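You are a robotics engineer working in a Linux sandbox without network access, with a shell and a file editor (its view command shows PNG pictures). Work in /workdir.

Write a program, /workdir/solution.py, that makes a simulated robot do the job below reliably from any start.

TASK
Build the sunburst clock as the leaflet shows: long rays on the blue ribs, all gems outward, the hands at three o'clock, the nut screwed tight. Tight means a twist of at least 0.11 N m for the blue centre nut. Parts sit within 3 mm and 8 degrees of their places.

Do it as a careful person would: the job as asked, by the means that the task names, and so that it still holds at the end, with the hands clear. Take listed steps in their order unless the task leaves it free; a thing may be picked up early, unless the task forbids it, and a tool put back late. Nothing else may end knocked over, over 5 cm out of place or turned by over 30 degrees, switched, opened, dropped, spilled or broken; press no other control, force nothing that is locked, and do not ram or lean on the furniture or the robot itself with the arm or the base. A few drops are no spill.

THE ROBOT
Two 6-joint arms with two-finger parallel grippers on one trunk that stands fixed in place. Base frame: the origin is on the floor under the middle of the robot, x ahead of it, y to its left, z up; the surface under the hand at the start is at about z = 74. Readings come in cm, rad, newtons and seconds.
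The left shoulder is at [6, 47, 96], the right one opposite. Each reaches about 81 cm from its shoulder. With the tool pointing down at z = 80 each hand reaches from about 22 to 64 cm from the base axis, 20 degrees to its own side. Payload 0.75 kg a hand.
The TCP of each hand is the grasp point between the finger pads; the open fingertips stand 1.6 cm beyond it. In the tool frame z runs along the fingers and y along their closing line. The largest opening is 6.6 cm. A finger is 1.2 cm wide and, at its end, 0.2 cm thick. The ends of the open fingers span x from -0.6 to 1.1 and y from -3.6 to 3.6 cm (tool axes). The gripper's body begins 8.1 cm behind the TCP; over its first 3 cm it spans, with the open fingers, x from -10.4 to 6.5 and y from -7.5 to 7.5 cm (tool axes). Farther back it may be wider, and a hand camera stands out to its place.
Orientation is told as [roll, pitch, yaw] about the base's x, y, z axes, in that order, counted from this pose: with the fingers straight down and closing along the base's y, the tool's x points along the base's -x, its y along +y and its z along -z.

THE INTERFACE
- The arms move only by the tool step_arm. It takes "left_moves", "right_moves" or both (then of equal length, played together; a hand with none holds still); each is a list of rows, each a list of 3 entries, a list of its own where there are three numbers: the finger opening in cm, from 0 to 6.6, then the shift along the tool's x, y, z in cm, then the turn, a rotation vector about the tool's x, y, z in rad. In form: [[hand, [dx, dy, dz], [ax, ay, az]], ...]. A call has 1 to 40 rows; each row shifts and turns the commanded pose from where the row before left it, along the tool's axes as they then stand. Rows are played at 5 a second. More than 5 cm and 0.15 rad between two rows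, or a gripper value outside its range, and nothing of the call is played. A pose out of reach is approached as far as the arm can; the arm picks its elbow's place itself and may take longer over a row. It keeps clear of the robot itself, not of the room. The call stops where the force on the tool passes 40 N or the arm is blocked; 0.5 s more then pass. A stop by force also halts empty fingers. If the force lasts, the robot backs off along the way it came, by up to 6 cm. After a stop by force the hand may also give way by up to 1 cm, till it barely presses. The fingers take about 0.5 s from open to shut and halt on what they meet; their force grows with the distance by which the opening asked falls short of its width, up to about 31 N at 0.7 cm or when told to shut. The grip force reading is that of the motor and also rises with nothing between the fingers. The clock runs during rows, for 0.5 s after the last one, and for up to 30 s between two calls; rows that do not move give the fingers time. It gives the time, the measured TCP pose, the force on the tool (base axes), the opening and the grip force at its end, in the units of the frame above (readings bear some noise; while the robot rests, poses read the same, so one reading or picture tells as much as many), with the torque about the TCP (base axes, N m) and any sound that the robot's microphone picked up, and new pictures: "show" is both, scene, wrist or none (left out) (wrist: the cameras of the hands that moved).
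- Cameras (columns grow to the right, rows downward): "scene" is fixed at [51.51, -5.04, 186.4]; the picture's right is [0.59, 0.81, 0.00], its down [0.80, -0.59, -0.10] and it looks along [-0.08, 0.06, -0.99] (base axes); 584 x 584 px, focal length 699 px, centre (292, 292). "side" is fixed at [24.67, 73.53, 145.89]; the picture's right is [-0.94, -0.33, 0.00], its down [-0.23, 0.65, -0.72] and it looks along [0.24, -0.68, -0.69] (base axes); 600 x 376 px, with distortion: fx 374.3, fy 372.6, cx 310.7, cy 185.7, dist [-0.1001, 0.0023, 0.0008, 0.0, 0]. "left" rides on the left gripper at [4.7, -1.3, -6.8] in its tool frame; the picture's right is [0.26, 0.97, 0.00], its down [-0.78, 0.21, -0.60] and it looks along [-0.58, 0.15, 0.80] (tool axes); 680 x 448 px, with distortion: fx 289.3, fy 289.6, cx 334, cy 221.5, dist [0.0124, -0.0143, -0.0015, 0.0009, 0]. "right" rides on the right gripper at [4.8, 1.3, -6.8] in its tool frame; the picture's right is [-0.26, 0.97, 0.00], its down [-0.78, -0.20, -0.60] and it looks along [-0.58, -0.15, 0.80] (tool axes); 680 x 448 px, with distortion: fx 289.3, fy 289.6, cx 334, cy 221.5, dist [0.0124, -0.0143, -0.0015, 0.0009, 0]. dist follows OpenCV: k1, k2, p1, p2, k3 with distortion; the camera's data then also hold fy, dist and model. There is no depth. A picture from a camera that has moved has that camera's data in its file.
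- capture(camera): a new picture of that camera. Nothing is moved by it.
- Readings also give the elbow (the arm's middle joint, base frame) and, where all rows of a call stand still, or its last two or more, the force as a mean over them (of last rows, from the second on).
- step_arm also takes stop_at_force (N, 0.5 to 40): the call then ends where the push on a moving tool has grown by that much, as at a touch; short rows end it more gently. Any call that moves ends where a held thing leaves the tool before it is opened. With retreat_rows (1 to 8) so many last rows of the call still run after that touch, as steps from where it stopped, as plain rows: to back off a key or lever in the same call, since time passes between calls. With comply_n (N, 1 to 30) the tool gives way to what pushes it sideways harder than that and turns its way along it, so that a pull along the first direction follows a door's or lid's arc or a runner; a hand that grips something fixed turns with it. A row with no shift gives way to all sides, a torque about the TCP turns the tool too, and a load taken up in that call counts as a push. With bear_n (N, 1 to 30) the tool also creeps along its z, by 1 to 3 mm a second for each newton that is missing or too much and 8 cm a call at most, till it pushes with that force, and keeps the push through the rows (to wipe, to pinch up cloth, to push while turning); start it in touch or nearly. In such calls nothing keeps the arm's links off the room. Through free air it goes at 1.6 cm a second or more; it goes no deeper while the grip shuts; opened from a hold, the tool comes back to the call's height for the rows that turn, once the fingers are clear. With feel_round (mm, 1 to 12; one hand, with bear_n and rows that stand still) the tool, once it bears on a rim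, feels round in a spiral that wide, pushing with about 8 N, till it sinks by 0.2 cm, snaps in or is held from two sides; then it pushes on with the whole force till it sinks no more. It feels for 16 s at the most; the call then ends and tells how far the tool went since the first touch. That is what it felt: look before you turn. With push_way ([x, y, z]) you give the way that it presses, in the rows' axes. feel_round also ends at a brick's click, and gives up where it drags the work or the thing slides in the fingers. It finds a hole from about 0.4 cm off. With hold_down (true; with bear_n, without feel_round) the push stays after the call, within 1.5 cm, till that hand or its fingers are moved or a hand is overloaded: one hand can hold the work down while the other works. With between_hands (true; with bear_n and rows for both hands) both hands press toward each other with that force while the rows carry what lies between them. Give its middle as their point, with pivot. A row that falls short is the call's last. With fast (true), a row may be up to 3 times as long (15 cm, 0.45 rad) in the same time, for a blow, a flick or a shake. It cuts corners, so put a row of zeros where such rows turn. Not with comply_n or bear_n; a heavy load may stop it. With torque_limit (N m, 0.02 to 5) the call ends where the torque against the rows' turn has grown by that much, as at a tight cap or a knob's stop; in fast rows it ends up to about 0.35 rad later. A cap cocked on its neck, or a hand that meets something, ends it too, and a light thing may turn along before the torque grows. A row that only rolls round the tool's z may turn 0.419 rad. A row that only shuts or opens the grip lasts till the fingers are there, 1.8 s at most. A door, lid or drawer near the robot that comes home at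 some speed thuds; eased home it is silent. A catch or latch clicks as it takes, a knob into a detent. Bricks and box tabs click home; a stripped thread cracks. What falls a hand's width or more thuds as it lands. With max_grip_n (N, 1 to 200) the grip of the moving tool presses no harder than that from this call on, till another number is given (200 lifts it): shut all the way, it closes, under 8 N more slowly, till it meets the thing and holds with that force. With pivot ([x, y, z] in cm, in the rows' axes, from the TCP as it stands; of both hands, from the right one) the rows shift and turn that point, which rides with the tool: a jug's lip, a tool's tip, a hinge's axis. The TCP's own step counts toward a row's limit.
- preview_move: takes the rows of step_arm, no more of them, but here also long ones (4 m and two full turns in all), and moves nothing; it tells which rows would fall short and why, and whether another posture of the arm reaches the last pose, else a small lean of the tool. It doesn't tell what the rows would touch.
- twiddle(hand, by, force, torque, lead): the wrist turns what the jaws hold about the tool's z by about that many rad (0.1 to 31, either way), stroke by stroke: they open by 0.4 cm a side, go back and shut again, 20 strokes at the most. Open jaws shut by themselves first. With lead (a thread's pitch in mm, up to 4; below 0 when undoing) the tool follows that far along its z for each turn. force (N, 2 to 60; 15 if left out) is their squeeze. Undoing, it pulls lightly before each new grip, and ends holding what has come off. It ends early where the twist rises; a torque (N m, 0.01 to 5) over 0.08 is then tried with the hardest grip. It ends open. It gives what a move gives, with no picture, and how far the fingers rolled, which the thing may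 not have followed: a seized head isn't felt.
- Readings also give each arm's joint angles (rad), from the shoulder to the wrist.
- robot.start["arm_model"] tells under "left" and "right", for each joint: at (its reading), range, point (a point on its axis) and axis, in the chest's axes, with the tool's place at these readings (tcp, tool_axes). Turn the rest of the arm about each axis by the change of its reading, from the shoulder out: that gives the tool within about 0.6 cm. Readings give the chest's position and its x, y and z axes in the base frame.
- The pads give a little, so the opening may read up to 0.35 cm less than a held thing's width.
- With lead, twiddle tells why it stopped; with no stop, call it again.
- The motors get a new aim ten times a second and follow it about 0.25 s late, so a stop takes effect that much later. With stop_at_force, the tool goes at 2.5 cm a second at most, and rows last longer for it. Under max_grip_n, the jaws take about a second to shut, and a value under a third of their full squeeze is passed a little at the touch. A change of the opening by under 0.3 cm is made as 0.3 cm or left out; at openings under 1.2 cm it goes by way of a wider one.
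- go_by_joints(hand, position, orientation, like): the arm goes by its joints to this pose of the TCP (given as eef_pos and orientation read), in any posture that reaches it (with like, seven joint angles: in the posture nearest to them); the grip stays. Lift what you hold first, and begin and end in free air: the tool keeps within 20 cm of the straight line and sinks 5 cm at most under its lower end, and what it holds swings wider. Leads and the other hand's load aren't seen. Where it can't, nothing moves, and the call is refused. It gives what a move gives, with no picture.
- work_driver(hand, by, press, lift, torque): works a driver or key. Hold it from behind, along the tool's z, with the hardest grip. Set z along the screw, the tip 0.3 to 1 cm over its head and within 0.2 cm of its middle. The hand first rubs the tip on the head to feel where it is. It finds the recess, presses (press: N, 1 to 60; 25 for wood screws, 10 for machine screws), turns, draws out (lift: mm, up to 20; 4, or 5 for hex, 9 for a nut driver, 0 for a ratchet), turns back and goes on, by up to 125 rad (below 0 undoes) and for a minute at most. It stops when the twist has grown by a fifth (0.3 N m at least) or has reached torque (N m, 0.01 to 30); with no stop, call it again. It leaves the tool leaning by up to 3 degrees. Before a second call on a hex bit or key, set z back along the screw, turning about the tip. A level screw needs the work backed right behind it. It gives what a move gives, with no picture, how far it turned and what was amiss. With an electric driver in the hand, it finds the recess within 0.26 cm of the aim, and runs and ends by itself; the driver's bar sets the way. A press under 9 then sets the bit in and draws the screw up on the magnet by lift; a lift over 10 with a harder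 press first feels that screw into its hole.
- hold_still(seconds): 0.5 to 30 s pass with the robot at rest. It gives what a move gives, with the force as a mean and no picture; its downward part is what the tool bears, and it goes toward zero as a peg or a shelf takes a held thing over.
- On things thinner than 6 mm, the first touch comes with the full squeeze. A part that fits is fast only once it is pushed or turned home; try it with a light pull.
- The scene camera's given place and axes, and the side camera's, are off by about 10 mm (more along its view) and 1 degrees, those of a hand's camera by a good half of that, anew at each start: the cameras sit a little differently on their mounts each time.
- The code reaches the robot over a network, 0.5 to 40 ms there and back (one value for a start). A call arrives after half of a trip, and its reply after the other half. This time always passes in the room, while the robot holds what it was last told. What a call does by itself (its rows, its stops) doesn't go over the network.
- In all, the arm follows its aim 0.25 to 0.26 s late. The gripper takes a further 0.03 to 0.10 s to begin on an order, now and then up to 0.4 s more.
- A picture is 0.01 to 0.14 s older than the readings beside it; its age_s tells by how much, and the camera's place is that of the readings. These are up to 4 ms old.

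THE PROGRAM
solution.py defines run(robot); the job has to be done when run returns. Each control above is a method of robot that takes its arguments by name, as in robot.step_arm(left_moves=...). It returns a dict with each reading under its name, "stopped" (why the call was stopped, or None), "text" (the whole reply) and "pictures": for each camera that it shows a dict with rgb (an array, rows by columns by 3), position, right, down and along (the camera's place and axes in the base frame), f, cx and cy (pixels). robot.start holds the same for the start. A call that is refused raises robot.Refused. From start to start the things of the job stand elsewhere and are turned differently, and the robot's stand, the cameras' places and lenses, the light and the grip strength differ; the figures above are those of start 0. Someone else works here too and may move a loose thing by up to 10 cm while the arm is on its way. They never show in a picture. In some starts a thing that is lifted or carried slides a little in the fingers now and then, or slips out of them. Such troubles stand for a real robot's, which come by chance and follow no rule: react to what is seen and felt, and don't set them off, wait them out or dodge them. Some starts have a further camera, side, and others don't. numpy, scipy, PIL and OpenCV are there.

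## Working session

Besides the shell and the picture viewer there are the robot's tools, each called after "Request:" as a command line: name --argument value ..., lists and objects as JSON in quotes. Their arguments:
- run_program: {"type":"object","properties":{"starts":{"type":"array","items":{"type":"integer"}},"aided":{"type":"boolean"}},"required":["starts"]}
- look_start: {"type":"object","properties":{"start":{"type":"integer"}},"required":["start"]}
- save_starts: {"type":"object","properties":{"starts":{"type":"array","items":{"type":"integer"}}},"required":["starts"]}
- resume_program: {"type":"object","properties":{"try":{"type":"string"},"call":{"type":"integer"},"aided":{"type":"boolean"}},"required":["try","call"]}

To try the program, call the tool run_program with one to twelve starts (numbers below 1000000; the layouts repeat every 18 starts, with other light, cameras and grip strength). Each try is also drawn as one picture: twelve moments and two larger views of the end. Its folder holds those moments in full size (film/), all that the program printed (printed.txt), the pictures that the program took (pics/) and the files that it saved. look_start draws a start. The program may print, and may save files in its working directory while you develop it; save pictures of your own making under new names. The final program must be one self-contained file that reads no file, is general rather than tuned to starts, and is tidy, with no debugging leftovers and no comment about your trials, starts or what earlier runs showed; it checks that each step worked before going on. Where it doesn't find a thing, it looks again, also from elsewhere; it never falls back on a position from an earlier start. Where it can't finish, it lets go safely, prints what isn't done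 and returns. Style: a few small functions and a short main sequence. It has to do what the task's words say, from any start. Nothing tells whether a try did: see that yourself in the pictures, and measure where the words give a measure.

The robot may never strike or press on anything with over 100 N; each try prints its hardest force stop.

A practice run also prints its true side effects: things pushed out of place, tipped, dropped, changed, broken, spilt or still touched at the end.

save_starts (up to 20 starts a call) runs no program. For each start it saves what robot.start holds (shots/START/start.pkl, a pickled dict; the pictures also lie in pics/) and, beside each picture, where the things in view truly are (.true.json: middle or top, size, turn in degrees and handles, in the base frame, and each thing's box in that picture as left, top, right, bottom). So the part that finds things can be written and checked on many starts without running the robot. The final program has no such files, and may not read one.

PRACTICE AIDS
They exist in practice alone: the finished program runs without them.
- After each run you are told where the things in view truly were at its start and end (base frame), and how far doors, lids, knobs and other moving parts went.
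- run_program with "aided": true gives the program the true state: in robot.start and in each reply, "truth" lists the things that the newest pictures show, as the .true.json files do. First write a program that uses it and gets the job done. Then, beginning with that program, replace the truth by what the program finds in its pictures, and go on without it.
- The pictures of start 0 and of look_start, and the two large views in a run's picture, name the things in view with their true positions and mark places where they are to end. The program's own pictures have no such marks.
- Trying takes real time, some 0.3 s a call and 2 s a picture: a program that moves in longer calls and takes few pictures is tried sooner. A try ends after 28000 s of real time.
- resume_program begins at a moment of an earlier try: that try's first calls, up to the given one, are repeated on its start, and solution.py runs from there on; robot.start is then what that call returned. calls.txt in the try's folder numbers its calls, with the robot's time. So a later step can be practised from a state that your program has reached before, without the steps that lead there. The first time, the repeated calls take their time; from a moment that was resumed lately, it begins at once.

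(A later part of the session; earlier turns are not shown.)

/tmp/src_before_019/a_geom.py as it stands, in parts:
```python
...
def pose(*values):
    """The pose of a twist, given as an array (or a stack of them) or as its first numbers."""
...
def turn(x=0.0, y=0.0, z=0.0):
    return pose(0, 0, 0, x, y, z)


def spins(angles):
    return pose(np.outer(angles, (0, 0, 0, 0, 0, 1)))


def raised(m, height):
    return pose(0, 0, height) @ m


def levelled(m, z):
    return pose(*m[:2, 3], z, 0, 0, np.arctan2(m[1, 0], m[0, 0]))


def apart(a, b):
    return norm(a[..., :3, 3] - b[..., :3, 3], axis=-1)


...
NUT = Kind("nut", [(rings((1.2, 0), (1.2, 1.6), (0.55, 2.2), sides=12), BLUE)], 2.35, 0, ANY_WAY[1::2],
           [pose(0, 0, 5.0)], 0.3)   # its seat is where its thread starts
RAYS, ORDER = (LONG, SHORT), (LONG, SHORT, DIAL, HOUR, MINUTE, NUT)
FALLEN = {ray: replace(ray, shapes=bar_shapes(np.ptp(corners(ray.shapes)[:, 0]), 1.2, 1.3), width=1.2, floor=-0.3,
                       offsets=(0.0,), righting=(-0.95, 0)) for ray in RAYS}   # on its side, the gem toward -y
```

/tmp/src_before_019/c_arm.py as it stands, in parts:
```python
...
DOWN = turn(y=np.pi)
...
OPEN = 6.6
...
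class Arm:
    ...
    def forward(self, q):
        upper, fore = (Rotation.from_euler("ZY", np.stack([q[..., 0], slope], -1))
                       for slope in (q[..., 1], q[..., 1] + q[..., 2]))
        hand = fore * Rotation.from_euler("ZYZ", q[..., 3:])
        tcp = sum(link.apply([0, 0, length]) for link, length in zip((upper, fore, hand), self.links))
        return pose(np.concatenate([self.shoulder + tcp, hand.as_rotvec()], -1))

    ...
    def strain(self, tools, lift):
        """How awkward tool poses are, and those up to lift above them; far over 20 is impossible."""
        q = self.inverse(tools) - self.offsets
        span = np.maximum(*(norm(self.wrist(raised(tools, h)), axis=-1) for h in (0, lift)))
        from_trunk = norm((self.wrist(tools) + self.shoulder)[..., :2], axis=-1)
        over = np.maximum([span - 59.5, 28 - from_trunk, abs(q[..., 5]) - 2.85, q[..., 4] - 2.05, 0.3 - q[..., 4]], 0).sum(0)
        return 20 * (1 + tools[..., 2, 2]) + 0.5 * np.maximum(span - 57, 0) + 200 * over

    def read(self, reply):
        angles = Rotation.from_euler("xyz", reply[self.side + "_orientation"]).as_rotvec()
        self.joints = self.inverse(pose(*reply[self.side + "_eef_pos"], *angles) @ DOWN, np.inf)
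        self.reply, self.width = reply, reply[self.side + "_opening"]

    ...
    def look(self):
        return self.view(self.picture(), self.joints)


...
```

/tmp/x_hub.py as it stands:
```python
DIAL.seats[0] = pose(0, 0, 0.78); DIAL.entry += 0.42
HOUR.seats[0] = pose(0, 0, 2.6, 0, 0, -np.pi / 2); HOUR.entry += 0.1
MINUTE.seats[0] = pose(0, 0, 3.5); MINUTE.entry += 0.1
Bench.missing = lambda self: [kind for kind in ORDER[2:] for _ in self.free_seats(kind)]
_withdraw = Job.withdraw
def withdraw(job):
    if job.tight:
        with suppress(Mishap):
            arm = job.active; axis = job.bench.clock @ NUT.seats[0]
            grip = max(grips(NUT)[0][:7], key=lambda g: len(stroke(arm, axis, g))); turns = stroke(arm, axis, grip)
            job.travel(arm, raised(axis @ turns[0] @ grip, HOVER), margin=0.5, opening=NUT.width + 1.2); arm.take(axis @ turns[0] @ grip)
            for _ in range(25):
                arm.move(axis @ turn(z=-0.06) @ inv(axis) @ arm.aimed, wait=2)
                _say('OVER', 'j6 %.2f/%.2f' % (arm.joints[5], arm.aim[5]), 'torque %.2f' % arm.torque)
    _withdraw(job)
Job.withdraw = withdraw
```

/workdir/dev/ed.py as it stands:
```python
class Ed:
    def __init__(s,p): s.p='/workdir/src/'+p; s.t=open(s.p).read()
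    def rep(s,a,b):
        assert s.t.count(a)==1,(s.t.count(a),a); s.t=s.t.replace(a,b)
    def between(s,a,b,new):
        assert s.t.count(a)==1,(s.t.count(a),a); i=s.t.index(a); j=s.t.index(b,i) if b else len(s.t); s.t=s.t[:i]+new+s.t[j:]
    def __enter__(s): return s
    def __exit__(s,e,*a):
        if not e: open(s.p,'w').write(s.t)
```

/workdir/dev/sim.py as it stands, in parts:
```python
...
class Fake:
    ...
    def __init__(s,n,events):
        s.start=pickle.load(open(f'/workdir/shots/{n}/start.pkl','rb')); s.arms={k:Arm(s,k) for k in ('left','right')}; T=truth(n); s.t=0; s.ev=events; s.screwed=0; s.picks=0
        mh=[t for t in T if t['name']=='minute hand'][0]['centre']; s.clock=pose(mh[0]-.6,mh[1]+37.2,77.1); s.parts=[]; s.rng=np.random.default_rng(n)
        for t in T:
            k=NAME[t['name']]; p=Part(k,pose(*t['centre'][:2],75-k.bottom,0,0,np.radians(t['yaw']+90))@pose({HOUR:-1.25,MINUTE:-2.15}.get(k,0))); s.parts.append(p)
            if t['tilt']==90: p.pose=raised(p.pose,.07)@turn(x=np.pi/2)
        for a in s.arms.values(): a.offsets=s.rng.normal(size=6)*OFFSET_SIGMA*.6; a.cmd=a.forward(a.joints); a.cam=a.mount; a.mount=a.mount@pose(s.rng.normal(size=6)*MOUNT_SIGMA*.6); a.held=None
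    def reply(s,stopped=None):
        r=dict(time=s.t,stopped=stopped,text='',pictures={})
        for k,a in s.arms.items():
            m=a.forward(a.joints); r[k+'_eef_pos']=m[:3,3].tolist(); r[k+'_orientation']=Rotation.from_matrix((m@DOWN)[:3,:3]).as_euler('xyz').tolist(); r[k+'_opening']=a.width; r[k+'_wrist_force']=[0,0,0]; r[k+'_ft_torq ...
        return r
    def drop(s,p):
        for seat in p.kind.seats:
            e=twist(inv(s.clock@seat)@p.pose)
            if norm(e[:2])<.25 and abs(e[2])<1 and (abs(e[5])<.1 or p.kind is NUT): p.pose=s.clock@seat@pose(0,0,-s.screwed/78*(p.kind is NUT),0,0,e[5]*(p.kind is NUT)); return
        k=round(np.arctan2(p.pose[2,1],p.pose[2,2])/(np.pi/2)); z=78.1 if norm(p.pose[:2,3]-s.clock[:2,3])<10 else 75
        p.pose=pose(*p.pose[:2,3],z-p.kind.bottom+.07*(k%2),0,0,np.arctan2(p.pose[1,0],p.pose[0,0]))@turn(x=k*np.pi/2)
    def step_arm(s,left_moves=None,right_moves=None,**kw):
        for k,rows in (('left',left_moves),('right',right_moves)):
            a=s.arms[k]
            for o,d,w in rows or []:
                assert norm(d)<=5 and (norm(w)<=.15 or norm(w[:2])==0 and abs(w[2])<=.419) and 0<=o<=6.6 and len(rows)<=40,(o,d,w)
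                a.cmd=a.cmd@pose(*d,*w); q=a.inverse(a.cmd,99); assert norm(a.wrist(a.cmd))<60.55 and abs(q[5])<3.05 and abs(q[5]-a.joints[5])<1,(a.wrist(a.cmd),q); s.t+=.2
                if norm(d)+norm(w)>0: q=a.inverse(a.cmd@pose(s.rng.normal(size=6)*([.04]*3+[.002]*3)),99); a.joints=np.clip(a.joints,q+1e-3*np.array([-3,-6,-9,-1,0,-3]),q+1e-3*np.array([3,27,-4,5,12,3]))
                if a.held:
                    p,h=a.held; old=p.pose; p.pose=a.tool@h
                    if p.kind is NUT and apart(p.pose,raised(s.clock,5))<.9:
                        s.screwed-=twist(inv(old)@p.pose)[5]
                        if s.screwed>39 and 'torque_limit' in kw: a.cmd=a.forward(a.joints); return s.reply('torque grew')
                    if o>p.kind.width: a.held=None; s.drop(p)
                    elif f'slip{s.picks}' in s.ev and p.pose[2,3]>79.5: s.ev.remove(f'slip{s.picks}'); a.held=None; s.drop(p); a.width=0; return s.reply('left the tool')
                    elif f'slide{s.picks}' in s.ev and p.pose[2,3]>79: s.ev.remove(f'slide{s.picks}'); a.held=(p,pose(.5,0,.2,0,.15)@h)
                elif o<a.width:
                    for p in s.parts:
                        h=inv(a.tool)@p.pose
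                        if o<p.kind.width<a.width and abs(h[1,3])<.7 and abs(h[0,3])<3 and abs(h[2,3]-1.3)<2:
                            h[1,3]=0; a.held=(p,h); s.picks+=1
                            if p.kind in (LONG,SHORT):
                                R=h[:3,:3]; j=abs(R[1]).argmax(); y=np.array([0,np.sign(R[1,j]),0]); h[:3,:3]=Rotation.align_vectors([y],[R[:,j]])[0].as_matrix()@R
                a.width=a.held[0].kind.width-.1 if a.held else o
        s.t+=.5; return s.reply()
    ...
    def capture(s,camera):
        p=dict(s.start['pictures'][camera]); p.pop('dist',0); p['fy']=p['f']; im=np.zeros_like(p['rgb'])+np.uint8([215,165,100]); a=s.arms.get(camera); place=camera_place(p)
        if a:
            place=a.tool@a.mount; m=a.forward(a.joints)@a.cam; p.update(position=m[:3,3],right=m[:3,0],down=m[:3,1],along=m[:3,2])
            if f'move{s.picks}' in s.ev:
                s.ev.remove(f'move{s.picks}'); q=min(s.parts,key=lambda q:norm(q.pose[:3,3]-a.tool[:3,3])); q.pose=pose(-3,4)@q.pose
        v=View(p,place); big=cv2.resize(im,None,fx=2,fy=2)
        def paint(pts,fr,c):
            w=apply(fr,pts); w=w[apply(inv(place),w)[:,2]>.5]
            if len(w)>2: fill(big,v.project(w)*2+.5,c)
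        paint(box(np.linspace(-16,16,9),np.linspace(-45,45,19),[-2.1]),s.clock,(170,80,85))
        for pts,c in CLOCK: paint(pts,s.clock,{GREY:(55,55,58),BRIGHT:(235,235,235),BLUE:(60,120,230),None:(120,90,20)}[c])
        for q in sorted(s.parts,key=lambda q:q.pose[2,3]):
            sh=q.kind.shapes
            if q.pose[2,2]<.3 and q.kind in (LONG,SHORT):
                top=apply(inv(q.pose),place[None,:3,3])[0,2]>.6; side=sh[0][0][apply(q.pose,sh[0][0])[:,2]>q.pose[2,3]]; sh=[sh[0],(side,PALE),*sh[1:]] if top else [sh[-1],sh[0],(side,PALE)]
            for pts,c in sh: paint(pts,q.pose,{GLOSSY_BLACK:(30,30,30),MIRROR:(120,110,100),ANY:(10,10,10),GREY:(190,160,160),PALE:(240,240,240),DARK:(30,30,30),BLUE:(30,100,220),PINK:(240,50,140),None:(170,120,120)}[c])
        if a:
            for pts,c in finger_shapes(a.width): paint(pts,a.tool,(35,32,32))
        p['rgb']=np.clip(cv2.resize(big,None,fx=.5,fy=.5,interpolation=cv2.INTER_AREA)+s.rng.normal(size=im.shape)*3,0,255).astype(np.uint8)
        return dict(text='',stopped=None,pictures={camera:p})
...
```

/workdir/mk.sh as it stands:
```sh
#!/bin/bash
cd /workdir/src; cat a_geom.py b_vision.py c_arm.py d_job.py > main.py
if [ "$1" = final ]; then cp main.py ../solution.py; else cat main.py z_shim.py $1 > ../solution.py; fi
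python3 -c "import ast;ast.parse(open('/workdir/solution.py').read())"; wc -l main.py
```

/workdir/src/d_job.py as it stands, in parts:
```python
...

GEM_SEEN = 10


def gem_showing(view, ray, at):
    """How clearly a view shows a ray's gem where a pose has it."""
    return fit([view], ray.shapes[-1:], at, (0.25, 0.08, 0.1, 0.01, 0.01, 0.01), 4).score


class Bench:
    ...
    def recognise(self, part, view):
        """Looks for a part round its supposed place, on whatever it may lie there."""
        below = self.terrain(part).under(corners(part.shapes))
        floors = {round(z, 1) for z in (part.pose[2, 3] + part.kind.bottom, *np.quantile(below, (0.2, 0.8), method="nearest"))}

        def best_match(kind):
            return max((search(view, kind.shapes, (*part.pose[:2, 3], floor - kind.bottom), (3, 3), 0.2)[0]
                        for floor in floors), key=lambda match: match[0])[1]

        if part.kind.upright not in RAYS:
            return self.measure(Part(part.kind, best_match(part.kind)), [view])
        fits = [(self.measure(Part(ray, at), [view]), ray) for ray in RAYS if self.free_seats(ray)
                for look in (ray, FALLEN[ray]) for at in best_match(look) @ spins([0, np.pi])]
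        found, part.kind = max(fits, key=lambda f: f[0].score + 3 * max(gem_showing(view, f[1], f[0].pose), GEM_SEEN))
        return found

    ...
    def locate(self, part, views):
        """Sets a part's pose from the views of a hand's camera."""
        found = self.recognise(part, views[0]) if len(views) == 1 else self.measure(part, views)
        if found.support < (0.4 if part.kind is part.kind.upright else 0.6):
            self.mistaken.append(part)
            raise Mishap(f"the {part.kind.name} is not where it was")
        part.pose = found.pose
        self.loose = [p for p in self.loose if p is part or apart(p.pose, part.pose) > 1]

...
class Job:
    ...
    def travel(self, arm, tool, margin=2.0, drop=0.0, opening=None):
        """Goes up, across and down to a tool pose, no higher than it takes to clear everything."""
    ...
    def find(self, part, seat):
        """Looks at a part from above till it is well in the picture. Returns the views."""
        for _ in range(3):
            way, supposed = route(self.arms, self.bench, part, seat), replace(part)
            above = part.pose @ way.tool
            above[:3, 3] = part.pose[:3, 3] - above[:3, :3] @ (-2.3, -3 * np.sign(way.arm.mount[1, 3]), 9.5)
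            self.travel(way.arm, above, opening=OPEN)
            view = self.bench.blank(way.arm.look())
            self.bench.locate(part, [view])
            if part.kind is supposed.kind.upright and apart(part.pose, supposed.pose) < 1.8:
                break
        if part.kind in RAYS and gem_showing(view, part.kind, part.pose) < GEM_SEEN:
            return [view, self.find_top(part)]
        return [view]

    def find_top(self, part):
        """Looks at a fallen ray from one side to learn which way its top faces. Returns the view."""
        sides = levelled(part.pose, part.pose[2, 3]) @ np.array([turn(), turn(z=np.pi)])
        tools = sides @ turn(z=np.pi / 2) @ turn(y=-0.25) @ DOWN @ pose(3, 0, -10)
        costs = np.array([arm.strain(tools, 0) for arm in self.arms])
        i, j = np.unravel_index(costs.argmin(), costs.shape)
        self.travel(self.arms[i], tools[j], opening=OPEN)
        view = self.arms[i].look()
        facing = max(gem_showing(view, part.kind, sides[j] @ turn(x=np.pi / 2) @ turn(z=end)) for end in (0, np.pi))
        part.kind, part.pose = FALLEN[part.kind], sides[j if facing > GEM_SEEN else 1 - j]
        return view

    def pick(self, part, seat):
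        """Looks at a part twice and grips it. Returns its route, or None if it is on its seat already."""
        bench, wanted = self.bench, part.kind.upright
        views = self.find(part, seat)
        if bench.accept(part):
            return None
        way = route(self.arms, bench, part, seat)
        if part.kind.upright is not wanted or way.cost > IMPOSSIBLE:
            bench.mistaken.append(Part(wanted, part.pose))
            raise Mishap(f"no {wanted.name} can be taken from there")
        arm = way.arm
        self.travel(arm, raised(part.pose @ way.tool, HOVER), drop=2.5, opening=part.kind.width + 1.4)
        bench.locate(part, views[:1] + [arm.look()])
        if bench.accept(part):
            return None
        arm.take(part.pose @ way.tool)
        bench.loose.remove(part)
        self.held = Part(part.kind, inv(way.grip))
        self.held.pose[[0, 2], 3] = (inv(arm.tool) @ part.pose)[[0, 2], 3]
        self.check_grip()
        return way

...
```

View /workdir/pics/m.png

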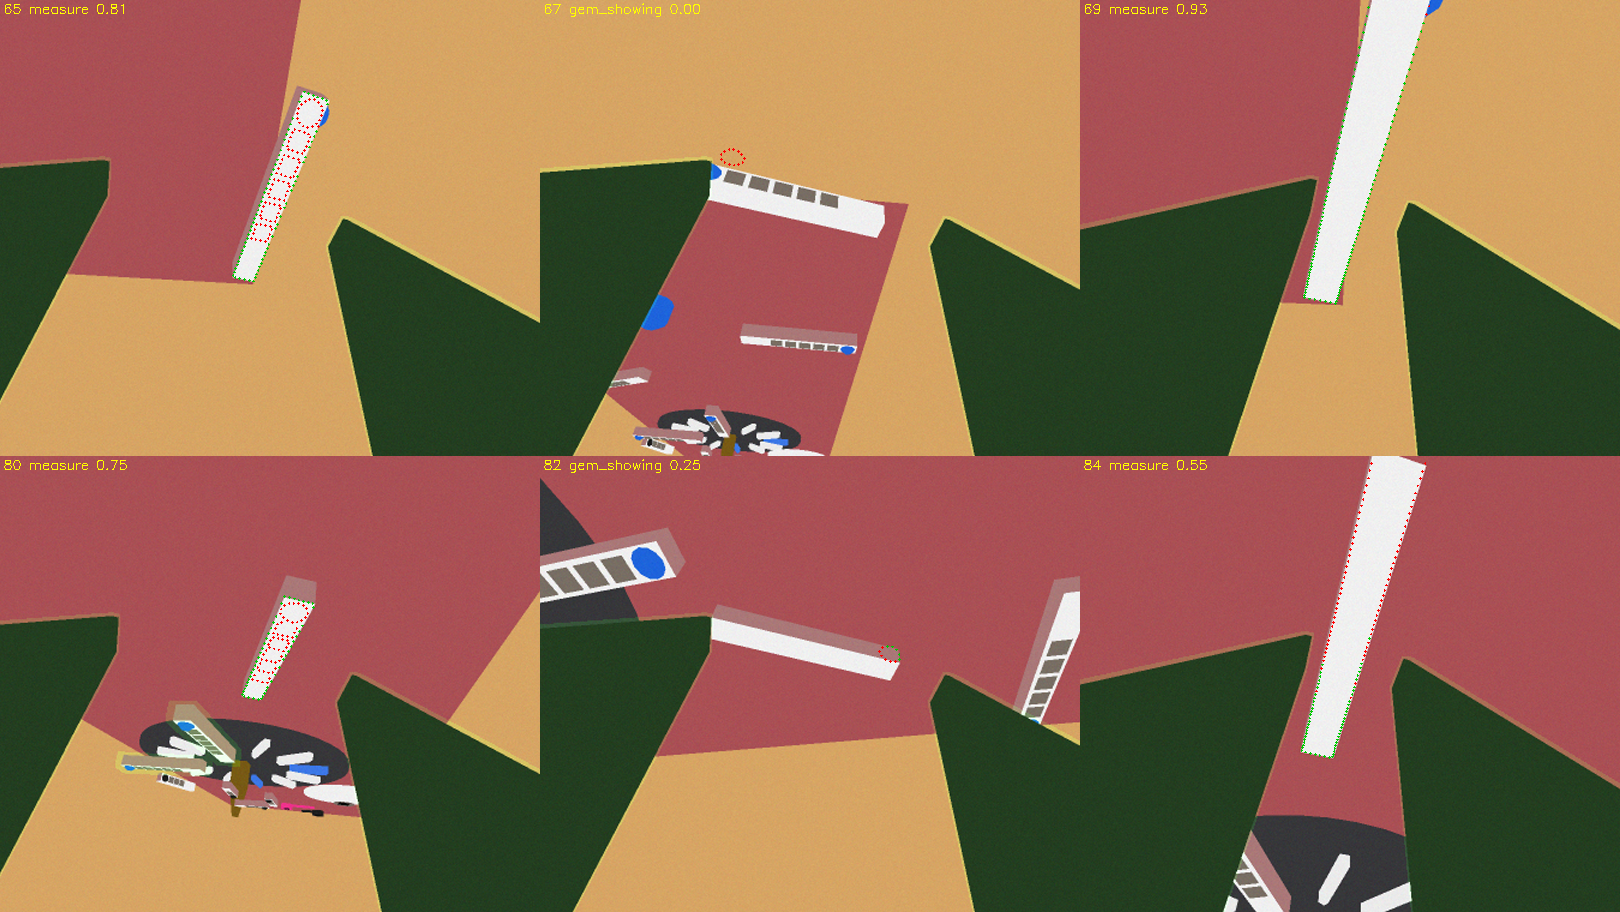

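```bash
cd /workdir/dev && python3 - <<'E'
from ed import Ed
with Ed('d_job.py') as e:
    e.rep("return [view, self.find_top(part)]","return self.find_top(part, view)")
    e.between('    def find_top(','    def pick(','''    def find_top(self, part, first_view):
        """Looks at a fallen ray from one side to learn which way its top faces. Returns the views."""
        ray, part.kind = part.kind, FALLEN[part.kind]
        tools = levelled(part.pose, part.pose[2, 3]) @ FLIPS @ turn(z=np.pi / 2) @ turn(y=-0.25) @ DOWN @ pose(4.5, 0, -14)
        costs = np.array([arm.strain(tools, 0) for arm in self.arms])
        i, side = np.unravel_index(costs.argmin(), costs.shape)
        self.travel(self.arms[i], tools[side], opening=OPEN)
        views = [first_view, self.arms[i].look()]
        self.bench.locate(part, views)
        facing = max(gem_showing(views[1], ray, at) for at in part.pose @ FLIPS[side] @ turn(x=np.pi / 2) @ FLIPS)
        part.pose = part.pose @ FLIPS[side if facing > GEM_SEEN else 1 - side]
        return views

''')
    e.rep("best_match(look) @ spins([0, np.pi])","best_match(look) @ FLIPS")
    e.rep("GEM_SEEN = 10\n","GEM_SEEN = 10\nFLIPS = spins([0, np.pi])\n")
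    e.rep("part.kind.upright else 0.6)","part.kind.upright else 0.5)")
with Ed('a_geom.py') as e:
    e.rep("[:, 0]), 1.2, 1.3), width=1.2","[:, 0]), 1.22, 1.3), width=1.2")
t=open('sim.py').read()
t=t.replace("            if t['tilt']==90: p.pose=raised(p.pose,.07)@turn(x=np.pi/2)","            if t['tilt']==90: p.pose=raised(p.pose,.07-1)@turn(x=np.pi/2)")
t=t.replace("np.linspace(-45,45,19)","np.linspace(-43,43,19)")
t=t.replace("                        if s.screwed>39 and 'torque_limit' in kw: a.cmd=a.forward(a.joints); return s.reply('torque grew')\n","")
t=t.replace("r[k+'_ft_torque']=[0,0,max(s.screwed-39,0)]","r[k+'_ft_torque']=[0,0,.3*(s.screwed>39)]")
t=t.replace("-s.screwed/78*","-min(s.screwed,39)/78*")
open('sim.py','w').write(t)
E
cd .. && ./mk.sh && cd dev && (time python3 sim.py 7) > /tmp/s7.txt 2>&1 & cd /workdir/dev && sleep 3 && (time python3 sim.py 12) > /tmp/s12.txt 2>&1; wait; cat /tmp/s7.txt /tmp/s12.txt; grep "MISHAP\|PUT\|BUILT\|TIGHT\|~ " /tmp/sim7/trace.txt | grep -v "fit \|route" | cut -c1-140 | head -60
```

```text
1092 main.py
Stopped because a step fails again and again. Not done: fit the nut, tighten the nut
cpu 133 sim 898.8000000000554 calls 475
seated 15 picks 22 screwed 4.578213112741509

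real	2m22.707s
user	2m12.544s
sys	0m1.781s
Stopped because a step fails again and again. Not done: fit the nut, tighten the nut
cpu 151 sim 946.2000000000634 calls 507
seated 15 picks 27 screwed 8.372266088066665

real	2m35.868s
user	2m30.424s
sys	0m2.310s
[48 96s] BUILT long ray 1
[63 121s] BUILT long ray 2
[75 142s] PUT DOWN long ray [ 33.13 -18.29  75.62]
[91 169s] BUILT long ray 3
[96 185s]    located long ray~ [ 53.41  38.82  74.69   0.02  -0.18 -11.1 ] tilt 0
[98 190s]    located long ray~ [ 53.45  38.82  74.61  -0.22   0.18 168.98] tilt 0
[106 206s] PUT DOWN long ray [50.58 11.72 75.62]
[118 228s] PUT DOWN long ray [ 33.12 -18.3   75.62]
[135 261s] BUILT long ray 4
[150 284s] BUILT short ray 5
[165 306s] BUILT short ray 6
[169 316s]    located short ray~ [ 25.88 -26.45  74.66   0.23   0.04 115.63] tilt 0
[171 320s]    located short ray~ [ 25.84 -26.45  74.66   0.04   0.02 115.11] tilt 0
[179 333s] PUT DOWN short ray [ 33.12 -18.3   75.62]
[195 361s] BUILT short ray 7
[211 384s] BUILT short ray 8
[226 406s] BUILT short ray 9
[242 438s] BUILT short ray 10
[246 446s]    located short ray~ [  26.25   36.5    74.65    0.17    0.05 -104.99] tilt 0
[248 451s]    located short ray~ [26.23 36.5  74.63 -0.05  0.04 75.18] tilt 0
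[257 470s] PUT DOWN short ray [35.6   8.71 75.62]
[274 501s] BUILT short ray 11
[289 525s] BUILT short ray 12
[310 568s] BUILT dial 13
[327 597s] BUILT hour hand 14
[345 637s] BUILT minute hand 15
[358 664s] PUT DOWN nut [30.59  5.71 75.04]
[397 732s] MISHAP the nut is not where it was
[416 765s] MISHAP the nut is not where it was
[422 779s] MISHAP the nut is not where it was
[428 794s] MISHAP the nut is not where it was
[434 809s] MISHAP the nut is not where it was
[453 845s] MISHAP the nut is not where it was
[459 861s] MISHAP the nut is not where it was
[465 876s] MISHAP the nut is not where it was
[471 891s] MISHAP the nut is not where it was
```

```bash
cd /workdir && awk '/NEXT nut/{f=1} f' /tmp/sim7/trace.txt | grep -v "  turn \|glide" | cut -c1-170 | head -50;  awk '/NEXT nut/{f=1} f' /tmp/sim12/trace.txt | grep -v "  turn \|glide" | cut -c1-170 | head -40
```

```text
[345 637s] NEXT nut
[345 637s] route nut [42.36 26.47 75.04] left grip [ 0.02 -0.08  1.8 ] tilt 0 to [0. 0.] [ 30.59   2.71  75.04   0.     0.   -59.92]
[348 651s]       fit measure nut 1 sup 1.00 sc 99 at [42.4  26.61 75.06] moved [ 0.02 -0.06  0.02  0.04  0.03 -1.7 ]
[348 651s]       fit measure nut 1 sup 1.00 sc 99 at [42.38 26.62 75.13] moved [ 0.   -0.05  0.13 -0.08 -0.56 -0.82]
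[348 651s]    located nut [42.4  26.61 75.06  0.03  0.04 13.3 ] tilt 0
[348 651s] route nut [42.4  26.61 75.06] left grip [ 0.02 -0.08  1.8 ] tilt 0 to [0. 0.] [30.59  5.71 75.04  0.    0.   60.08]
[350 653s]       fit measure nut 2 sup 1.00 sc 256 at [42.41 26.61 75.06] moved [ 0.01 -0.01  0.01 -0.05 -0.13 -0.87]
[350 653s]       fit measure nut 2 sup 1.00 sc 256 at [42.4  26.62 75.06] moved [ 0.   -0.    0.    0.17  0.29 -1.66]
[350 653s]    located nut [42.41 26.61 75.06 -0.04 -0.14 12.43] tilt 0
[353 656s]    grip 0 2.25 [42.47 26.57 76.83]
[357 662s]    grip 3.35 3.35 [30.68  5.64 76.68]
[358 664s] PUT DOWN nut [30.59  5.71 75.04]
[358 664s] NEXT nut
[358 664s] route nut [30.59  5.71 75.04] right grip [-0.08  0.02  1.8 ] tilt 0 to [0. 0.] None
[362 680s]       fit measure nut 1 sup 1.00 sc 94 at [30.63  5.66 75.06] moved [-0.16 -0.01  0.02  0.04  0.01  0.41]
[362 680s]       fit measure nut 1 sup 1.00 sc 95 at [30.7   5.67 75.15] moved [-0.09 -0.02  0.15 -1.02 -2.5  -0.28]
[362 680s]    located nut [30.63  5.66 75.06  0.04  0.01 15.41] tilt 0
[362 680s] route nut [30.63  5.66 75.06] right grip [ 0.02 -0.08  1.8 ] tilt 0 to [0. 0.] None
[365 689s]       fit measure nut 2 sup 1.00 sc 240 at [30.61  5.67 75.01] moved [-0.02  0.01 -0.03  0.02 -0.09 -3.31]
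[365 689s]       fit measure nut 2 sup 1.00 sc 240 at [30.58  5.66 75.01] moved [-0.04  0.02 -0.06  0.56  1.08 -1.43]
[365 689s]    located nut [30.61  5.67 75.01  0.03 -0.09 12.11] tilt 0
[368 693s]    grip 0 2.25 [30.65  5.68 76.84]
[371 703s]       fit look_at_held held 1 sup 1.00 sc 88 at [43.87 -6.06 85.24] moved [ 0.03 -0.   -0.03  0.04 -0.    0.06]
[371 703s]       fit look_at_held held 1 sup 1.00 sc 89 at [43.86 -6.08 85.24] moved [ 0.01  0.02 -0.02 -0.84  1.93  3.37]
[371 703s]       fit follow_clock clock 1 sup 0.95 sc 2309 at [43.6  -6.28 77.11] moved [-0.   -0.01 -0.03 -0.03 -0.01 -0.01]
[374 708s]       stage goal -0.10 err mm [-0.27  0.33] h -0.37 F [0, 0, 0]
[374 708s]    lower -0.37 span 56.0
[392 728s]    screw False 19 torque 0.00 nut [ 0.3   0.17 -0.13] w 2.25 tilt 1
[393 729s]    grip 3.35 3.35 [43.88 -6.12 83.82]
[395 730s]       fit fit_next nut 1 sup 0.09 sc -12 at [43.77 -6.8  82.19] moved [ 0.16 -0.52  0.05 -0.05  0.38  0.66]
[395 730s] NEXT nut
[395 730s] route nut [43.77 -6.8  82.19] right grip [ 0.02 -0.08  1.8 ] tilt 0 to [0. 0.] None
[397 732s]       fit measure nut 1 sup 0.13 sc -4 at [42.54 -9.68 75.04] moved [ 0.2   0.03 -0.01  0.04  0.06 -1.52]
[397 732s]       fit measure nut 1 sup 0.26 sc 5 at [42.51 -9.86 82.48] moved [ 0.1  -0.12 -0.02  0.49 -4.25 -0.36]
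[397 732s] MISHAP the nut is not where it was
[398 733s]    grip 6.6 6.6 [45.41 -4.46 91.9 ]
[414 762s] parts 15 built nut(44.6,6.2,25)
[414 762s] NEXT nut
[414 762s] route nut [44.6   6.22 78.3 ] left grip [ 0.02 -0.08  1.8 ] tilt 0 to [0. 0.] [ 30.59   5.7   75.04   0.     0.   -59.93]
[416 765s]       fit measure nut 1 sup 0.38 sc 13 at [43.92  6.45 75.02] moved [-0.3  -0.14 -0.02 -0.   -0.18 -2.16]
[416 765s]       fit measure nut 1 sup 0.31 sc 15 at [44.06  6.46 74.9 ] moved [-0.15 -0.15 -0.1   0.07 -4.85 -1.31]
[416 765s] MISHAP the nut is not where it was
[417 766s]    grip 6.6 6.6 [40.83  6.04 88.16]
[420 773s] parts 15 built nut(57.9,-6.0,25)
[420 773s] NEXT nut
[420 773s] route nut [57.85 -6.03 78.3 ] right grip [-0.32 -0.09  1.9 ] tilt 19 to [0. 0.] None
[422 779s]       fit measure nut 1 sup 0.17 sc 11 at [57.96 -5.59 75.01] moved [-0.28  0.07 -0.04 -0.    0.   -1.82]
[422 779s]       fit measure nut 1 sup 0.30 sc 16 at [58.11 -5.59 74.68] moved [-0.14  0.06 -0.32 -2.11  0.64  0.46]
[422 779s] MISHAP the nut is not where it was
[423 781s]    grip 6.6 6.6 [51.83 -7.05 86.85]
[348 638s] NEXT nut
[348 638s] route nut [44.85 27.95 75.06] left grip [-0.13  0.13  1.89] tilt 12 to [0. 0.] None
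[350 644s]       fit measure nut 1 sup 1.00 sc 101 at [44.88 28.09 75.08] moved [-0.18 -0.01  0.02  0.08 -0.01  1.37]
[350 644s]       fit measure nut 1 sup 1.00 sc 101 at [44.85 28.08 75.14] moved [-0.21 -0.01  0.04 -0.04 -0.9   0.46]
[350 644s]    located nut [44.88 28.09 75.08  0.08  0.   16.37] tilt 0
[350 644s] route nut [44.88 28.09 75.08] left grip [-0.13  0.13  1.89] tilt 12 to [0. 0.] None
[352 646s]       fit measure nut 2 sup 1.00 sc 270 at [44.89 28.09 75.07] moved [ 0.01 -0.    0.01 -0.07 -0.03  1.12]
[352 646s]       fit measure nut 2 sup 1.00 sc 270 at [44.88 28.09 75.09] moved [-0.01  0.    0.01  0.02  0.9   1.88]
[352 646s]    located nut [44.89 28.09 75.07 -0.07 -0.04 17.49] tilt 0
[355 649s]    grip 0 2.25 [44.72 28.18 76.91]
[357 653s]       fit look_at_held held 1 sup 1.00 sc 104 at [48.38  3.69 85.19] moved [-0.   -0.01  0.01  0.08 -0.03 -0.17]
[357 653s]       fit look_at_held held 1 sup 1.00 sc 105 at [48.37  3.68 85.2 ] moved [ 0.01 -0.02 -0.   -0.19  0.02 -1.67]
[357 653s]       fit follow_clock clock 1 sup 0.92 sc 1680 at [48.6   3.69 77.14] moved [-0.   -0.   -0.02 -0.06  0.04  0.02]
[360 658s]       stage goal -0.10 err mm [-0.22 -1.67] h -0.26 F [0, 0, 0]
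[360 658s]    lower -0.26 span 59.2
[368 668s]    screw False 9 torque 0.00 nut [-0.18 -0.11 -0.48] w 2.25 tilt 12
[369 669s]    grip 3.35 3.35 [48.51  3.95 83.44]
[371 671s]       fit fit_next nut 1 sup 1.00 sc 136 at [48.6   3.73 82.17] moved [ 0.    0.04  0.    0.23 -0.01  0.06]
[371 671s] BUILT nut 16
[373 675s]       fit follow_clock clock 1 sup 0.95 sc 1958 at [48.6   3.7  77.14] moved [ 0.    0.   -0.02  0.01 -0.08 -0.  ]
[373 675s]       fit look_at_nut nut 1 sup 1.00 sc 157 at [48.58  3.68 82.15] moved [-0.03 -0.02  0.23 -0.03 -0.01  1.78]
[373 675s]    depth 0.02
[376 679s]    grip 0 2.25 [48.5   3.67 84.02]
[384 688s]    screw False 9 torque 0.00 nut [ 0.01 -0.4   0.04] w 2.25 tilt 12
[385 689s]    grip 3.55 3.55 [48.69  3.66 83.72]
[387 694s]       fit follow_clock clock 1 sup 0.93 sc 1893 at [48.6   3.69 77.14] moved [-0.   -0.   -0.02  0.02 -0.11  0.  ]
[387 694s]       fit look_at_nut nut 1 sup 1.00 sc 150 at [48.59  3.69 82.11] moved [-0.02 -0.    0.2  -0.04 -0.03  0.01]
[387 694s]    depth 0.05
[390 697s]    grip 0 2.25 [48.47  3.64 84.  ]
[398 706s]    screw False 9 torque 0.00 nut [ 0.01 -0.35  0.04] w 2.25 tilt 12
[399 708s]    grip 3.55 3.55 [48.7   3.7  83.72]
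[401 713s]       fit follow_clock clock 1 sup 0.93 sc 1904 at [48.6   3.69 77.14] moved [-0.    0.   -0.02  0.01 -0.04 -0.02]
[401 713s]       fit look_at_nut nut 1 sup 1.00 sc 152 at [48.57  3.68 82.1 ] moved [-0.02 -0.01  0.19 -0.18  0.14  0.45]
[401 713s]    depth 0.06
[404 716s]    grip 0 2.25 [48.33  3.77 83.21]
[412 725s]    screw False 9 torque 0.00 nut [ 0.27 -0.31 -0.43] w 2.25 tilt 12
[413 726s]    grip 3.55 3.55 [48.94  3.73 83.25]
[415 731s]       fit follow_clock clock 1 sup 0.83 sc 1721 at [48.6   3.7  77.14] moved [ 0.    0.   -0.02  0.02 -0.02  0.02]
[415 731s]       fit look_at_nut nut 1 sup 0.05 sc -24 at [48.8   3.75 82.52] moved [ 0.2   0.06  0.61 -0.06  0.09  1.78]
[415 731s] MISHAP the nut has come off the post
```

```bash
cd /workdir/dev && python3 - <<'E'
t=open('sim.py').read()
t=t.replace("if norm(e[:2])<.25 and","if norm(e[:2])<(.9 if p.kind is NUT else .25) and")
t=t.replace("apart(p.pose,raised(s.clock,5))<.9","apart(p.pose,raised(s.clock,5))<1.3")
open('sim.py','w').write(t)
E
head -4 /tmp/x_hub.py > /tmp/x_hub2.py; sed -n 4p /tmp/x_hub.py > /tmp/x_hub3.py; cd .. && ./mk.sh /tmp/x_hub3.py && cd dev && python3 sim.py 12; awk '/NEXT nut/{f=1} f' /tmp/sim12/trace.txt | grep "screw\|depth\|TIGHT\|MISHAP" | cut -c1-170 | tail -12; cd .. && ./mk.sh
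```

```text
1092 main.py
cpu 59 sim 598.4999999999991 calls 388
seated 3 picks 41 screwed 39.493778525479435
[323 510s]    depth 0.37
[334 523s]    screw False 9 torque 0.00 nut [ 0.17 -0.1  -0.39] w 2.25 tilt 12
[337 529s]    depth 0.41
[348 542s]    screw False 9 torque 0.00 nut [-0.19 -0.27 -0.33] w 2.25 tilt 12
[351 548s]    depth 0.43
[362 560s]    screw False 9 torque 0.00 nut [ 0.39 -0.24 -0.26] w 2.25 tilt 12
[365 566s]    depth 0.45
[374 577s]    screw True 9 torque 0.29 nut [ 0.27 -0.15 -0.25] w 2.25 tilt 12
[377 582s]    depth 0.47
[381 587s]    screw True 9 torque 0.29 nut [ 0.2   0.15 -0.47] w 2.25 tilt 12
[384 590s]    depth 0.47
[384 590s] TIGHT True
1092 main.py
```

Request:
run_program --starts '[18,21,25,26,30,32]'

```text
start 18: the program ran to its end; ended at 1209 s after 620 calls; force stops 0; side effects: none; picture: runs/019_start18/film.png
truly, at the start (base frame, cm): long ray middle [46.2, 37.0, 75.8], turned -25.0 degrees; short ray middle [38.8, -34.0, 75.8], turned -179.0 degrees; short ray middle [28.7, -31.2, 75.8], turned -2.0 degrees; long ray middle [53.8, 28.5, 75.8], turned -91.0 degrees; short ray middle [33.3, -23.9, 75.8], turned -99.0 degrees; short ray middle [31.1, -18.0, 75.8], turned -92.0 degrees; long ray middle [53.8, 23.5, 75.8], turned -90.0 degrees; short ray middle [37.3, 40.6, 75.8], turned 51.0 degrees; short ray middle [36.4, 27.1, 75.8], turned -44.0 degrees; long ray middle [46.6, 14.0, 75.8], turned 76.0 degrees; short ray middle [27.7, 25.0, 75.8], turned -180.0 degrees; short ray middle [31.1, 21.5, 75.8], turned 2.0 degrees; clock dial middle [52.3, -27.2, 75.7], turned -84.0 degrees; hour hand middle [46.1, -43.3, 75.4], turned 123.0 degrees; minute hand middle [44.2, -38.5, 75.4], turned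 -90.0 degrees; blue centre nut middle [43.5, 25.5, 76.1], turned -90.0 degrees
truly, at the end (base frame, cm): long ray middle [43.7, 7.7, 77.9], turned 0.0 degrees; short ray middle [50.5, 2.5, 77.9], turned -61.0 degrees; short ray middle [39.6, -8.1, 77.9], turned 149.0 degrees; long ray middle [34.5, -1.2, 77.9], turned 89.0 degrees; short ray middle [36.8, -5.2, 77.9], turned 119.0 degrees; short ray middle [47.5, -8.2, 77.9], turned -151.0 degrees; long ray middle [52.7, -1.5, 77.9], turned -91.0 degrees; short ray middle [39.8, 5.4, 77.9], turned 30.0 degrees; short ray middle [36.9, 2.6, 77.9], turned 59.0 degrees; long ray middle [43.5, -10.5, 77.9], turned 179.0 degrees; short ray middle [50.3, -5.4, 77.9], turned -121.0 degrees; short ray middle [47.6, 5.4, 77.9], turned -31.0 degrees; clock dial middle [43.6, -1.4, 79.0], turned -91.0 degrees; hour hand middle [43.5, -2.6, 80.2], turned 173.0 degrees; minute hand middle [45.7, -1.5, 81.1], turned -94.0 degrees; blue centre nut middle [43.6, -1.4, 82.6], turned -143.0 degrees
cpu 115 sim 1208.5 calls 621

start 21: the program ran to its end; ended at 1157 s after 450 calls; force stops 0; side effects: none; picture: runs/019_start21/film.png
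truly, at the start (base frame, cm): long ray middle [54.9, 43.2, 75.5], turned 134.0 degrees; short ray middle [34.9, -36.1, 75.8], turned -102.0 degrees; short ray middle [34.0, -31.0, 75.8], turned -98.0 degrees; long ray middle [58.7, 32.8, 75.8], turned 102.0 degrees; short ray middle [34.3, -24.3, 75.8], turned 20.0 degrees; short ray middle [43.4, -21.0, 75.8], turned -155.0 degrees; long ray middle [58.8, 23.5, 75.8], turned -90.0 degrees; short ray middle [42.2, 36.0, 75.8], turned 32.0 degrees; short ray middle [36.0, 27.5, 75.8], turned -95.0 degrees; long ray middle [60.0, 17.2, 75.8], turned -125.0 degrees; short ray middle [47.6, 21.9, 75.8], turned 85.0 degrees; short ray middle [32.1, 16.1, 75.7], turned -41.0 degrees; clock dial middle [53.9, -20.5, 75.7], turned 1.0 degrees; hour hand middle [61.2, -36.3, 75.4], turned 168.0 degrees; minute hand middle [49.2, -38.5, 75.4], turned -90.0 degrees; blue centre nut middle [49.0, 30.5, 76.1], turned 67.0 degrees
truly, at the end (base frame, cm): long ray middle [48.6, 7.6, 77.9], turned 1.0 degrees; short ray middle [52.3, -8.5, 78.1], turned -150.0 degrees; short ray middle [34.0, -31.0, 75.8], turned -98.0 degrees; long ray middle [39.5, -1.5, 77.9], turned 89.0 degrees; short ray middle [41.8, -5.5, 77.9], turned 120.0 degrees; short ray middle [44.7, -8.3, 77.9], turned 150.0 degrees; long ray middle [57.7, -1.3, 78.1], turned -90.0 degrees; short ray middle [55.4, -5.4, 77.9], turned -120.0 degrees; short ray middle [44.7, 5.3, 77.9], turned 30.0 degrees; long ray middle [48.6, -10.6, 77.9], turned -180.0 degrees; short ray middle [55.4, 2.4, 77.9], turned -60.0 degrees; short ray middle [41.8, 2.4, 77.9], turned 60.0 degrees; clock dial middle [53.9, -20.5, 75.7], turned 1.0 degrees; hour hand middle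 [61.3, -36.3, 75.4], turned 168.0 degrees; minute hand middle [49.2, -38.5, 75.4], turned -90.0 degrees; blue centre nut middle [49.0, 30.5, 76.1], turned 67.0 degrees
Stopped because a step fails again and again. Not done: fit the short ray, fit the dial, fit the hour hand, fit the minute hand, fit the nut, tighten the nut
cpu 175 sim 1156.5 calls 451

start 25: the program ran to its end; ended at 393 s after 162 calls; force stops 0; side effects: sc ray0 is still touched; picture: runs/019_start25/film.png
truly, at the start (base frame, cm): long ray middle [53.4, 38.8, 74.6], turned 79.0 degrees; short ray middle [34.9, -43.2, 75.8], turned -78.0 degrees; short ray middle [40.4, -36.4, 75.8], turned -3.0 degrees; long ray middle [53.8, 23.5, 75.8], turned -91.0 degrees; short ray middle [34.7, -29.5, 75.8], turned 173.0 degrees; short ray middle [25.8, -26.5, 74.6], turned 25.0 degrees; long ray middle [53.8, 18.5, 75.8], turned -90.0 degrees; short ray middle [26.2, 36.5, 74.6], turned -15.0 degrees; short ray middle [34.5, 23.5, 75.8], turned -91.0 degrees; long ray middle [50.4, 15.2, 75.8], turned 93.0 degrees; short ray middle [31.0, 16.7, 75.8], turned -69.0 degrees; short ray middle [33.3, 10.2, 75.8], turned 119.0 degrees; clock dial middle [53.2, -29.0, 75.7], turned 169.0 degrees; hour hand middle [46.5, -48.9, 75.4], turned 108.0 degrees; minute hand middle [44.2, -43.5, 75.4], turned -90.0 degrees; blue centre nut middle [42.4, 26.6, 76.1], turned 162.0 degrees
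truly, at the end (base frame, cm): long ray middle [32.8, -18.5, 78.0], turned -150.0 degrees; short ray middle [34.9, -43.2, 75.8], turned -78.0 degrees; short ray middle [40.4, -36.4, 75.8], turned -3.0 degrees; long ray middle [34.4, -6.4, 77.9], turned 89.0 degrees; short ray middle [34.7, -29.5, 75.8], turned 173.0 degrees; short ray middle [25.8, -26.5, 74.6], turned 25.0 degrees; long ray middle [53.8, 18.5, 75.8], turned -90.0 degrees; short ray middle [26.2, 36.5, 74.6], turned -15.0 degrees; short ray middle [34.5, 23.5, 75.8], turned -91.0 degrees; long ray middle [43.7, 2.6, 77.9], turned 0.0 degrees; short ray middle [31.0, 16.7, 75.8], turned -69.0 degrees; short ray middle [33.3, 10.2, 75.8], turned 119.0 degrees; clock dial middle [53.2, -29.0, 75.7], turned 169.0 degrees; hour hand middle [46.5, -48.9, 75.4], turned 108.0 degrees; minute hand middle [44.2, -43.5, 75.4], turned -90.0 degrees; blue centre nut middle [42.4, 26.6, 76.1], turned 162.0 degrees
Stopped because a step fails again and again. Not done: fit the long ray, fit the long ray, fit the short ray, fit the short ray, fit the short ray, fit the short ray, fit the short ray, fit the short ray, fit the short ray, fit the short ray, fit the dial, fit the hour hand, fit the minute hand, fit the nut, tighten the nut
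cpu 53 sim 392.5 calls 163

start 26: the program ran to its end; ended at 1075 s after 574 calls; force stops 0; side effects: none; picture: runs/019_start26/film.png
truly, at the start (base frame, cm): long ray middle [49.6, 39.0, 75.8], turned -69.0 degrees; short ray middle [31.1, -32.5, 75.8], turned -43.0 degrees; short ray middle [34.6, -26.4, 75.8], turned -88.0 degrees; long ray middle [53.8, 33.5, 75.8], turned -91.0 degrees; short ray middle [37.1, -20.8, 75.8], turned -68.0 degrees; short ray middle [36.2, -14.8, 75.8], turned -122.0 degrees; long ray middle [53.8, 28.5, 75.8], turned -90.0 degrees; short ray middle [38.4, 43.6, 75.8], turned -87.0 degrees; short ray middle [34.0, 33.9, 75.8], turned 78.0 degrees; long ray middle [54.0, 21.7, 75.8], turned -53.0 degrees; short ray middle [34.5, 28.5, 75.8], turned -92.0 degrees; short ray middle [39.4, 18.6, 75.8], turned 91.0 degrees; clock dial middle [51.0, -22.0, 75.7], turned -84.0 degrees; hour hand middle [54.7, -41.2, 75.0], turned 141.0 degrees; minute hand middle [44.2, -33.5, 75.4], turned -90.0 degrees; blue centre nut middle [45.6, 32.3, 76.1], turned 8.0 degrees
truly, at the end (base frame, cm): long ray middle [34.4, 3.6, 77.9], turned 89.0 degrees; short ray middle [36.7, -0.4, 77.9], turned 119.0 degrees; short ray middle [50.3, -0.6, 77.9], turned -120.0 degrees; long ray middle [52.7, 3.3, 77.9], turned -90.0 degrees; short ray middle [39.6, -3.3, 77.9], turned 149.0 degrees; short ray middle [47.4, -3.4, 77.9], turned -151.0 degrees; long ray middle [43.4, -5.6, 77.9], turned 179.0 degrees; short ray middle [47.6, 10.2, 77.9], turned -31.0 degrees; short ray middle [39.8, 10.3, 77.9], turned 29.0 degrees; long ray middle [43.7, 12.5, 77.9], turned -1.0 degrees; short ray middle [50.4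, 7.3, 77.9], turned -61.0 degrees; short ray middle [36.8, 7.5, 77.9], turned 59.0 degrees; clock dial middle [43.5, 3.4, 79.0], turned -91.0 degrees; hour hand middle [43.4, 2.2, 80.2], turned 175.0 degrees; minute hand middle [45.7, 3.2, 81.1], turned -98.0 degrees; blue centre nut middle [43.6, 3.4, 82.6], turned -67.0 degrees
cpu 102 sim 1075.1 calls 575

start 30: the program ran to its end; ended at 1198 s after 617 calls; force stops 0; side effects: none; picture: runs/019_start30/film.png
truly, at the start (base frame, cm): long ray middle [53.2, 40.3, 75.8], turned 157.0 degrees; short ray middle [32.5, -31.3, 75.8], turned -120.0 degrees; short ray middle [33.9, -25.6, 75.8], turned -75.0 degrees; long ray middle [56.2, 32.8, 75.8], turned -84.0 degrees; short ray middle [32.3, -21.5, 75.8], turned -90.0 degrees; short ray middle [40.9, -15.7, 75.8], turned -25.0 degrees; long ray middle [58.8, 28.5, 75.8], turned -90.0 degrees; short ray middle [40.4, 48.3, 75.5], turned 141.0 degrees; short ray middle [41.3, 34.0, 75.8], turned 72.0 degrees; long ray middle [57.5, 21.6, 75.8], turned -27.0 degrees; short ray middle [37.2, 27.8, 75.8], turned -67.0 degrees; short ray middle [39.6, 23.5, 75.8], turned -90.0 degrees; clock dial middle [52.8, -22.0, 75.7], turned -7.0 degrees; hour hand middle [56.6, -39.3, 75.4], turned 145.0 degrees; minute hand middle [49.2, -33.5, 75.4], turned -90.0 degrees; blue centre nut middle [44.9, 28.1, 76.1], turned -131.0 degrees
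truly, at the end (base frame, cm): long ray middle [48.2, -5.5, 77.9], turned 179.0 degrees; short ray middle [41.6, -0.1, 77.9], turned 119.0 degrees; short ray middle [55.1, -0.4, 77.9], turned -121.0 degrees; long ray middle [57.5, 3.4, 77.9], turned -91.0 degrees; short ray middle [44.4, -3.1, 77.9], turned 149.0 degrees; short ray middle [52.2, -3.2, 77.9], turned -151.0 degrees; long ray middle [48.6, 12.7, 77.9], turned -1.0 degrees; short ray middle [52.5, 10.3, 77.9], turned -31.0 degrees; short ray middle [44.7, 10.5, 77.9], turned 29.0 degrees; long ray middle [39.4, 3.8, 77.9], turned 89.0 degrees; short ray middle [55.3, 7.4, 77.9], turned -61.0 degrees; short ray middle [41.7, 7.7, 77.9], turned 59.0 degrees; clock dial middle [48.4, 3.6, 79.0], turned -92.0 degrees; hour hand middle [48.3, 2.4, 80.2], turned 172.0 degrees; minute hand middle [50.6, 3.3, 81.1], turned -99.0 degrees; blue centre nut middle [48.4, 3.6, 82.6], turned 144.0 degrees
cpu 114 sim 1197.7 calls 618

start 32: the program ran to its end; ended at 1203 s after 479 calls; force stops 0; side effects: none; picture: runs/019_start32/film.png
truly, at the start (base frame, cm): long ray middle [56.3, 33.2, 75.5], turned -123.0 degrees; short ray middle [45.9, -47.7, 75.8], turned -143.0 degrees; short ray middle [44.6, -41.4, 75.8], turned -88.0 degrees; long ray middle [61.3, 20.6, 75.8], turned -99.0 degrees; short ray middle [46.3, -34.3, 75.8], turned 88.0 degrees; short ray middle [36.9, -22.7, 75.6], turned -70.0 degrees; long ray middle [63.8, 13.5, 75.8], turned -90.0 degrees; short ray middle [43.9, 26.1, 75.8], turned -146.0 degrees; short ray middle [44.5, 18.5, 75.8], turned -91.0 degrees; long ray middle [63.8, 8.6, 75.8], turned -89.0 degrees; short ray middle [44.5, 13.5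, 75.8], turned -92.0 degrees; short ray middle [37.0, 6.7, 75.7], turned 135.0 degrees; clock dial middle [60.8, -35.0, 75.7], turned 38.0 degrees; hour hand middle [63.3, -48.5, 75.4], turned -90.0 degrees; minute hand middle [54.2, -48.5, 75.4], turned -90.0 degrees; blue centre nut middle [51.4, 17.1, 76.1], turned 54.0 degrees
truly, at the end (base frame, cm): long ray middle [44.5, -11.6, 77.9], turned 92.0 degrees; short ray middle [46.8, -15.5, 77.9], turned 121.0 degrees; short ray middle [57.6, -18.2, 77.9], turned -150.0 degrees; long ray middle [62.7, -11.3, 77.9], turned -90.0 degrees; short ray middle [49.7, -18.3, 77.9], turned 151.0 degrees; short ray middle [46.7, -7.6, 77.9], turned 61.0 degrees; long ray middle [53.7, -20.6, 77.9], turned -179.0 degrees; short ray middle [60.3, -7.4, 77.9], turned -59.0 degrees; short ray middle [57.4, -4.6, 77.9], turned -29.0 degrees; long ray middle [53.4, -2.4, 77.9], turned 2.0 degrees; short ray middle [60.4, -15.3, 77.9], turned -119.0 degrees; short ray middle [49.5, -4.7, 77.9], turned 31.0 degrees; clock dial middle [50.4, -8.6, 81.3], turned -92.0 degrees; hour hand middle [63.3, -48.5, 75.4], turned -90.0 degrees; minute hand middle [54.2, -48.5, 75.4], turned -90.0 degrees; blue centre nut middle [51.4, 17.1, 76.1], turned 54.0 degrees
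Stopped because a step fails again and again. Not done: fit the short ray, fit the dial, fit the hour hand, fit the minute hand, fit the nut, tighten the nut
cpu 162 sim 1203.1 calls 480
```

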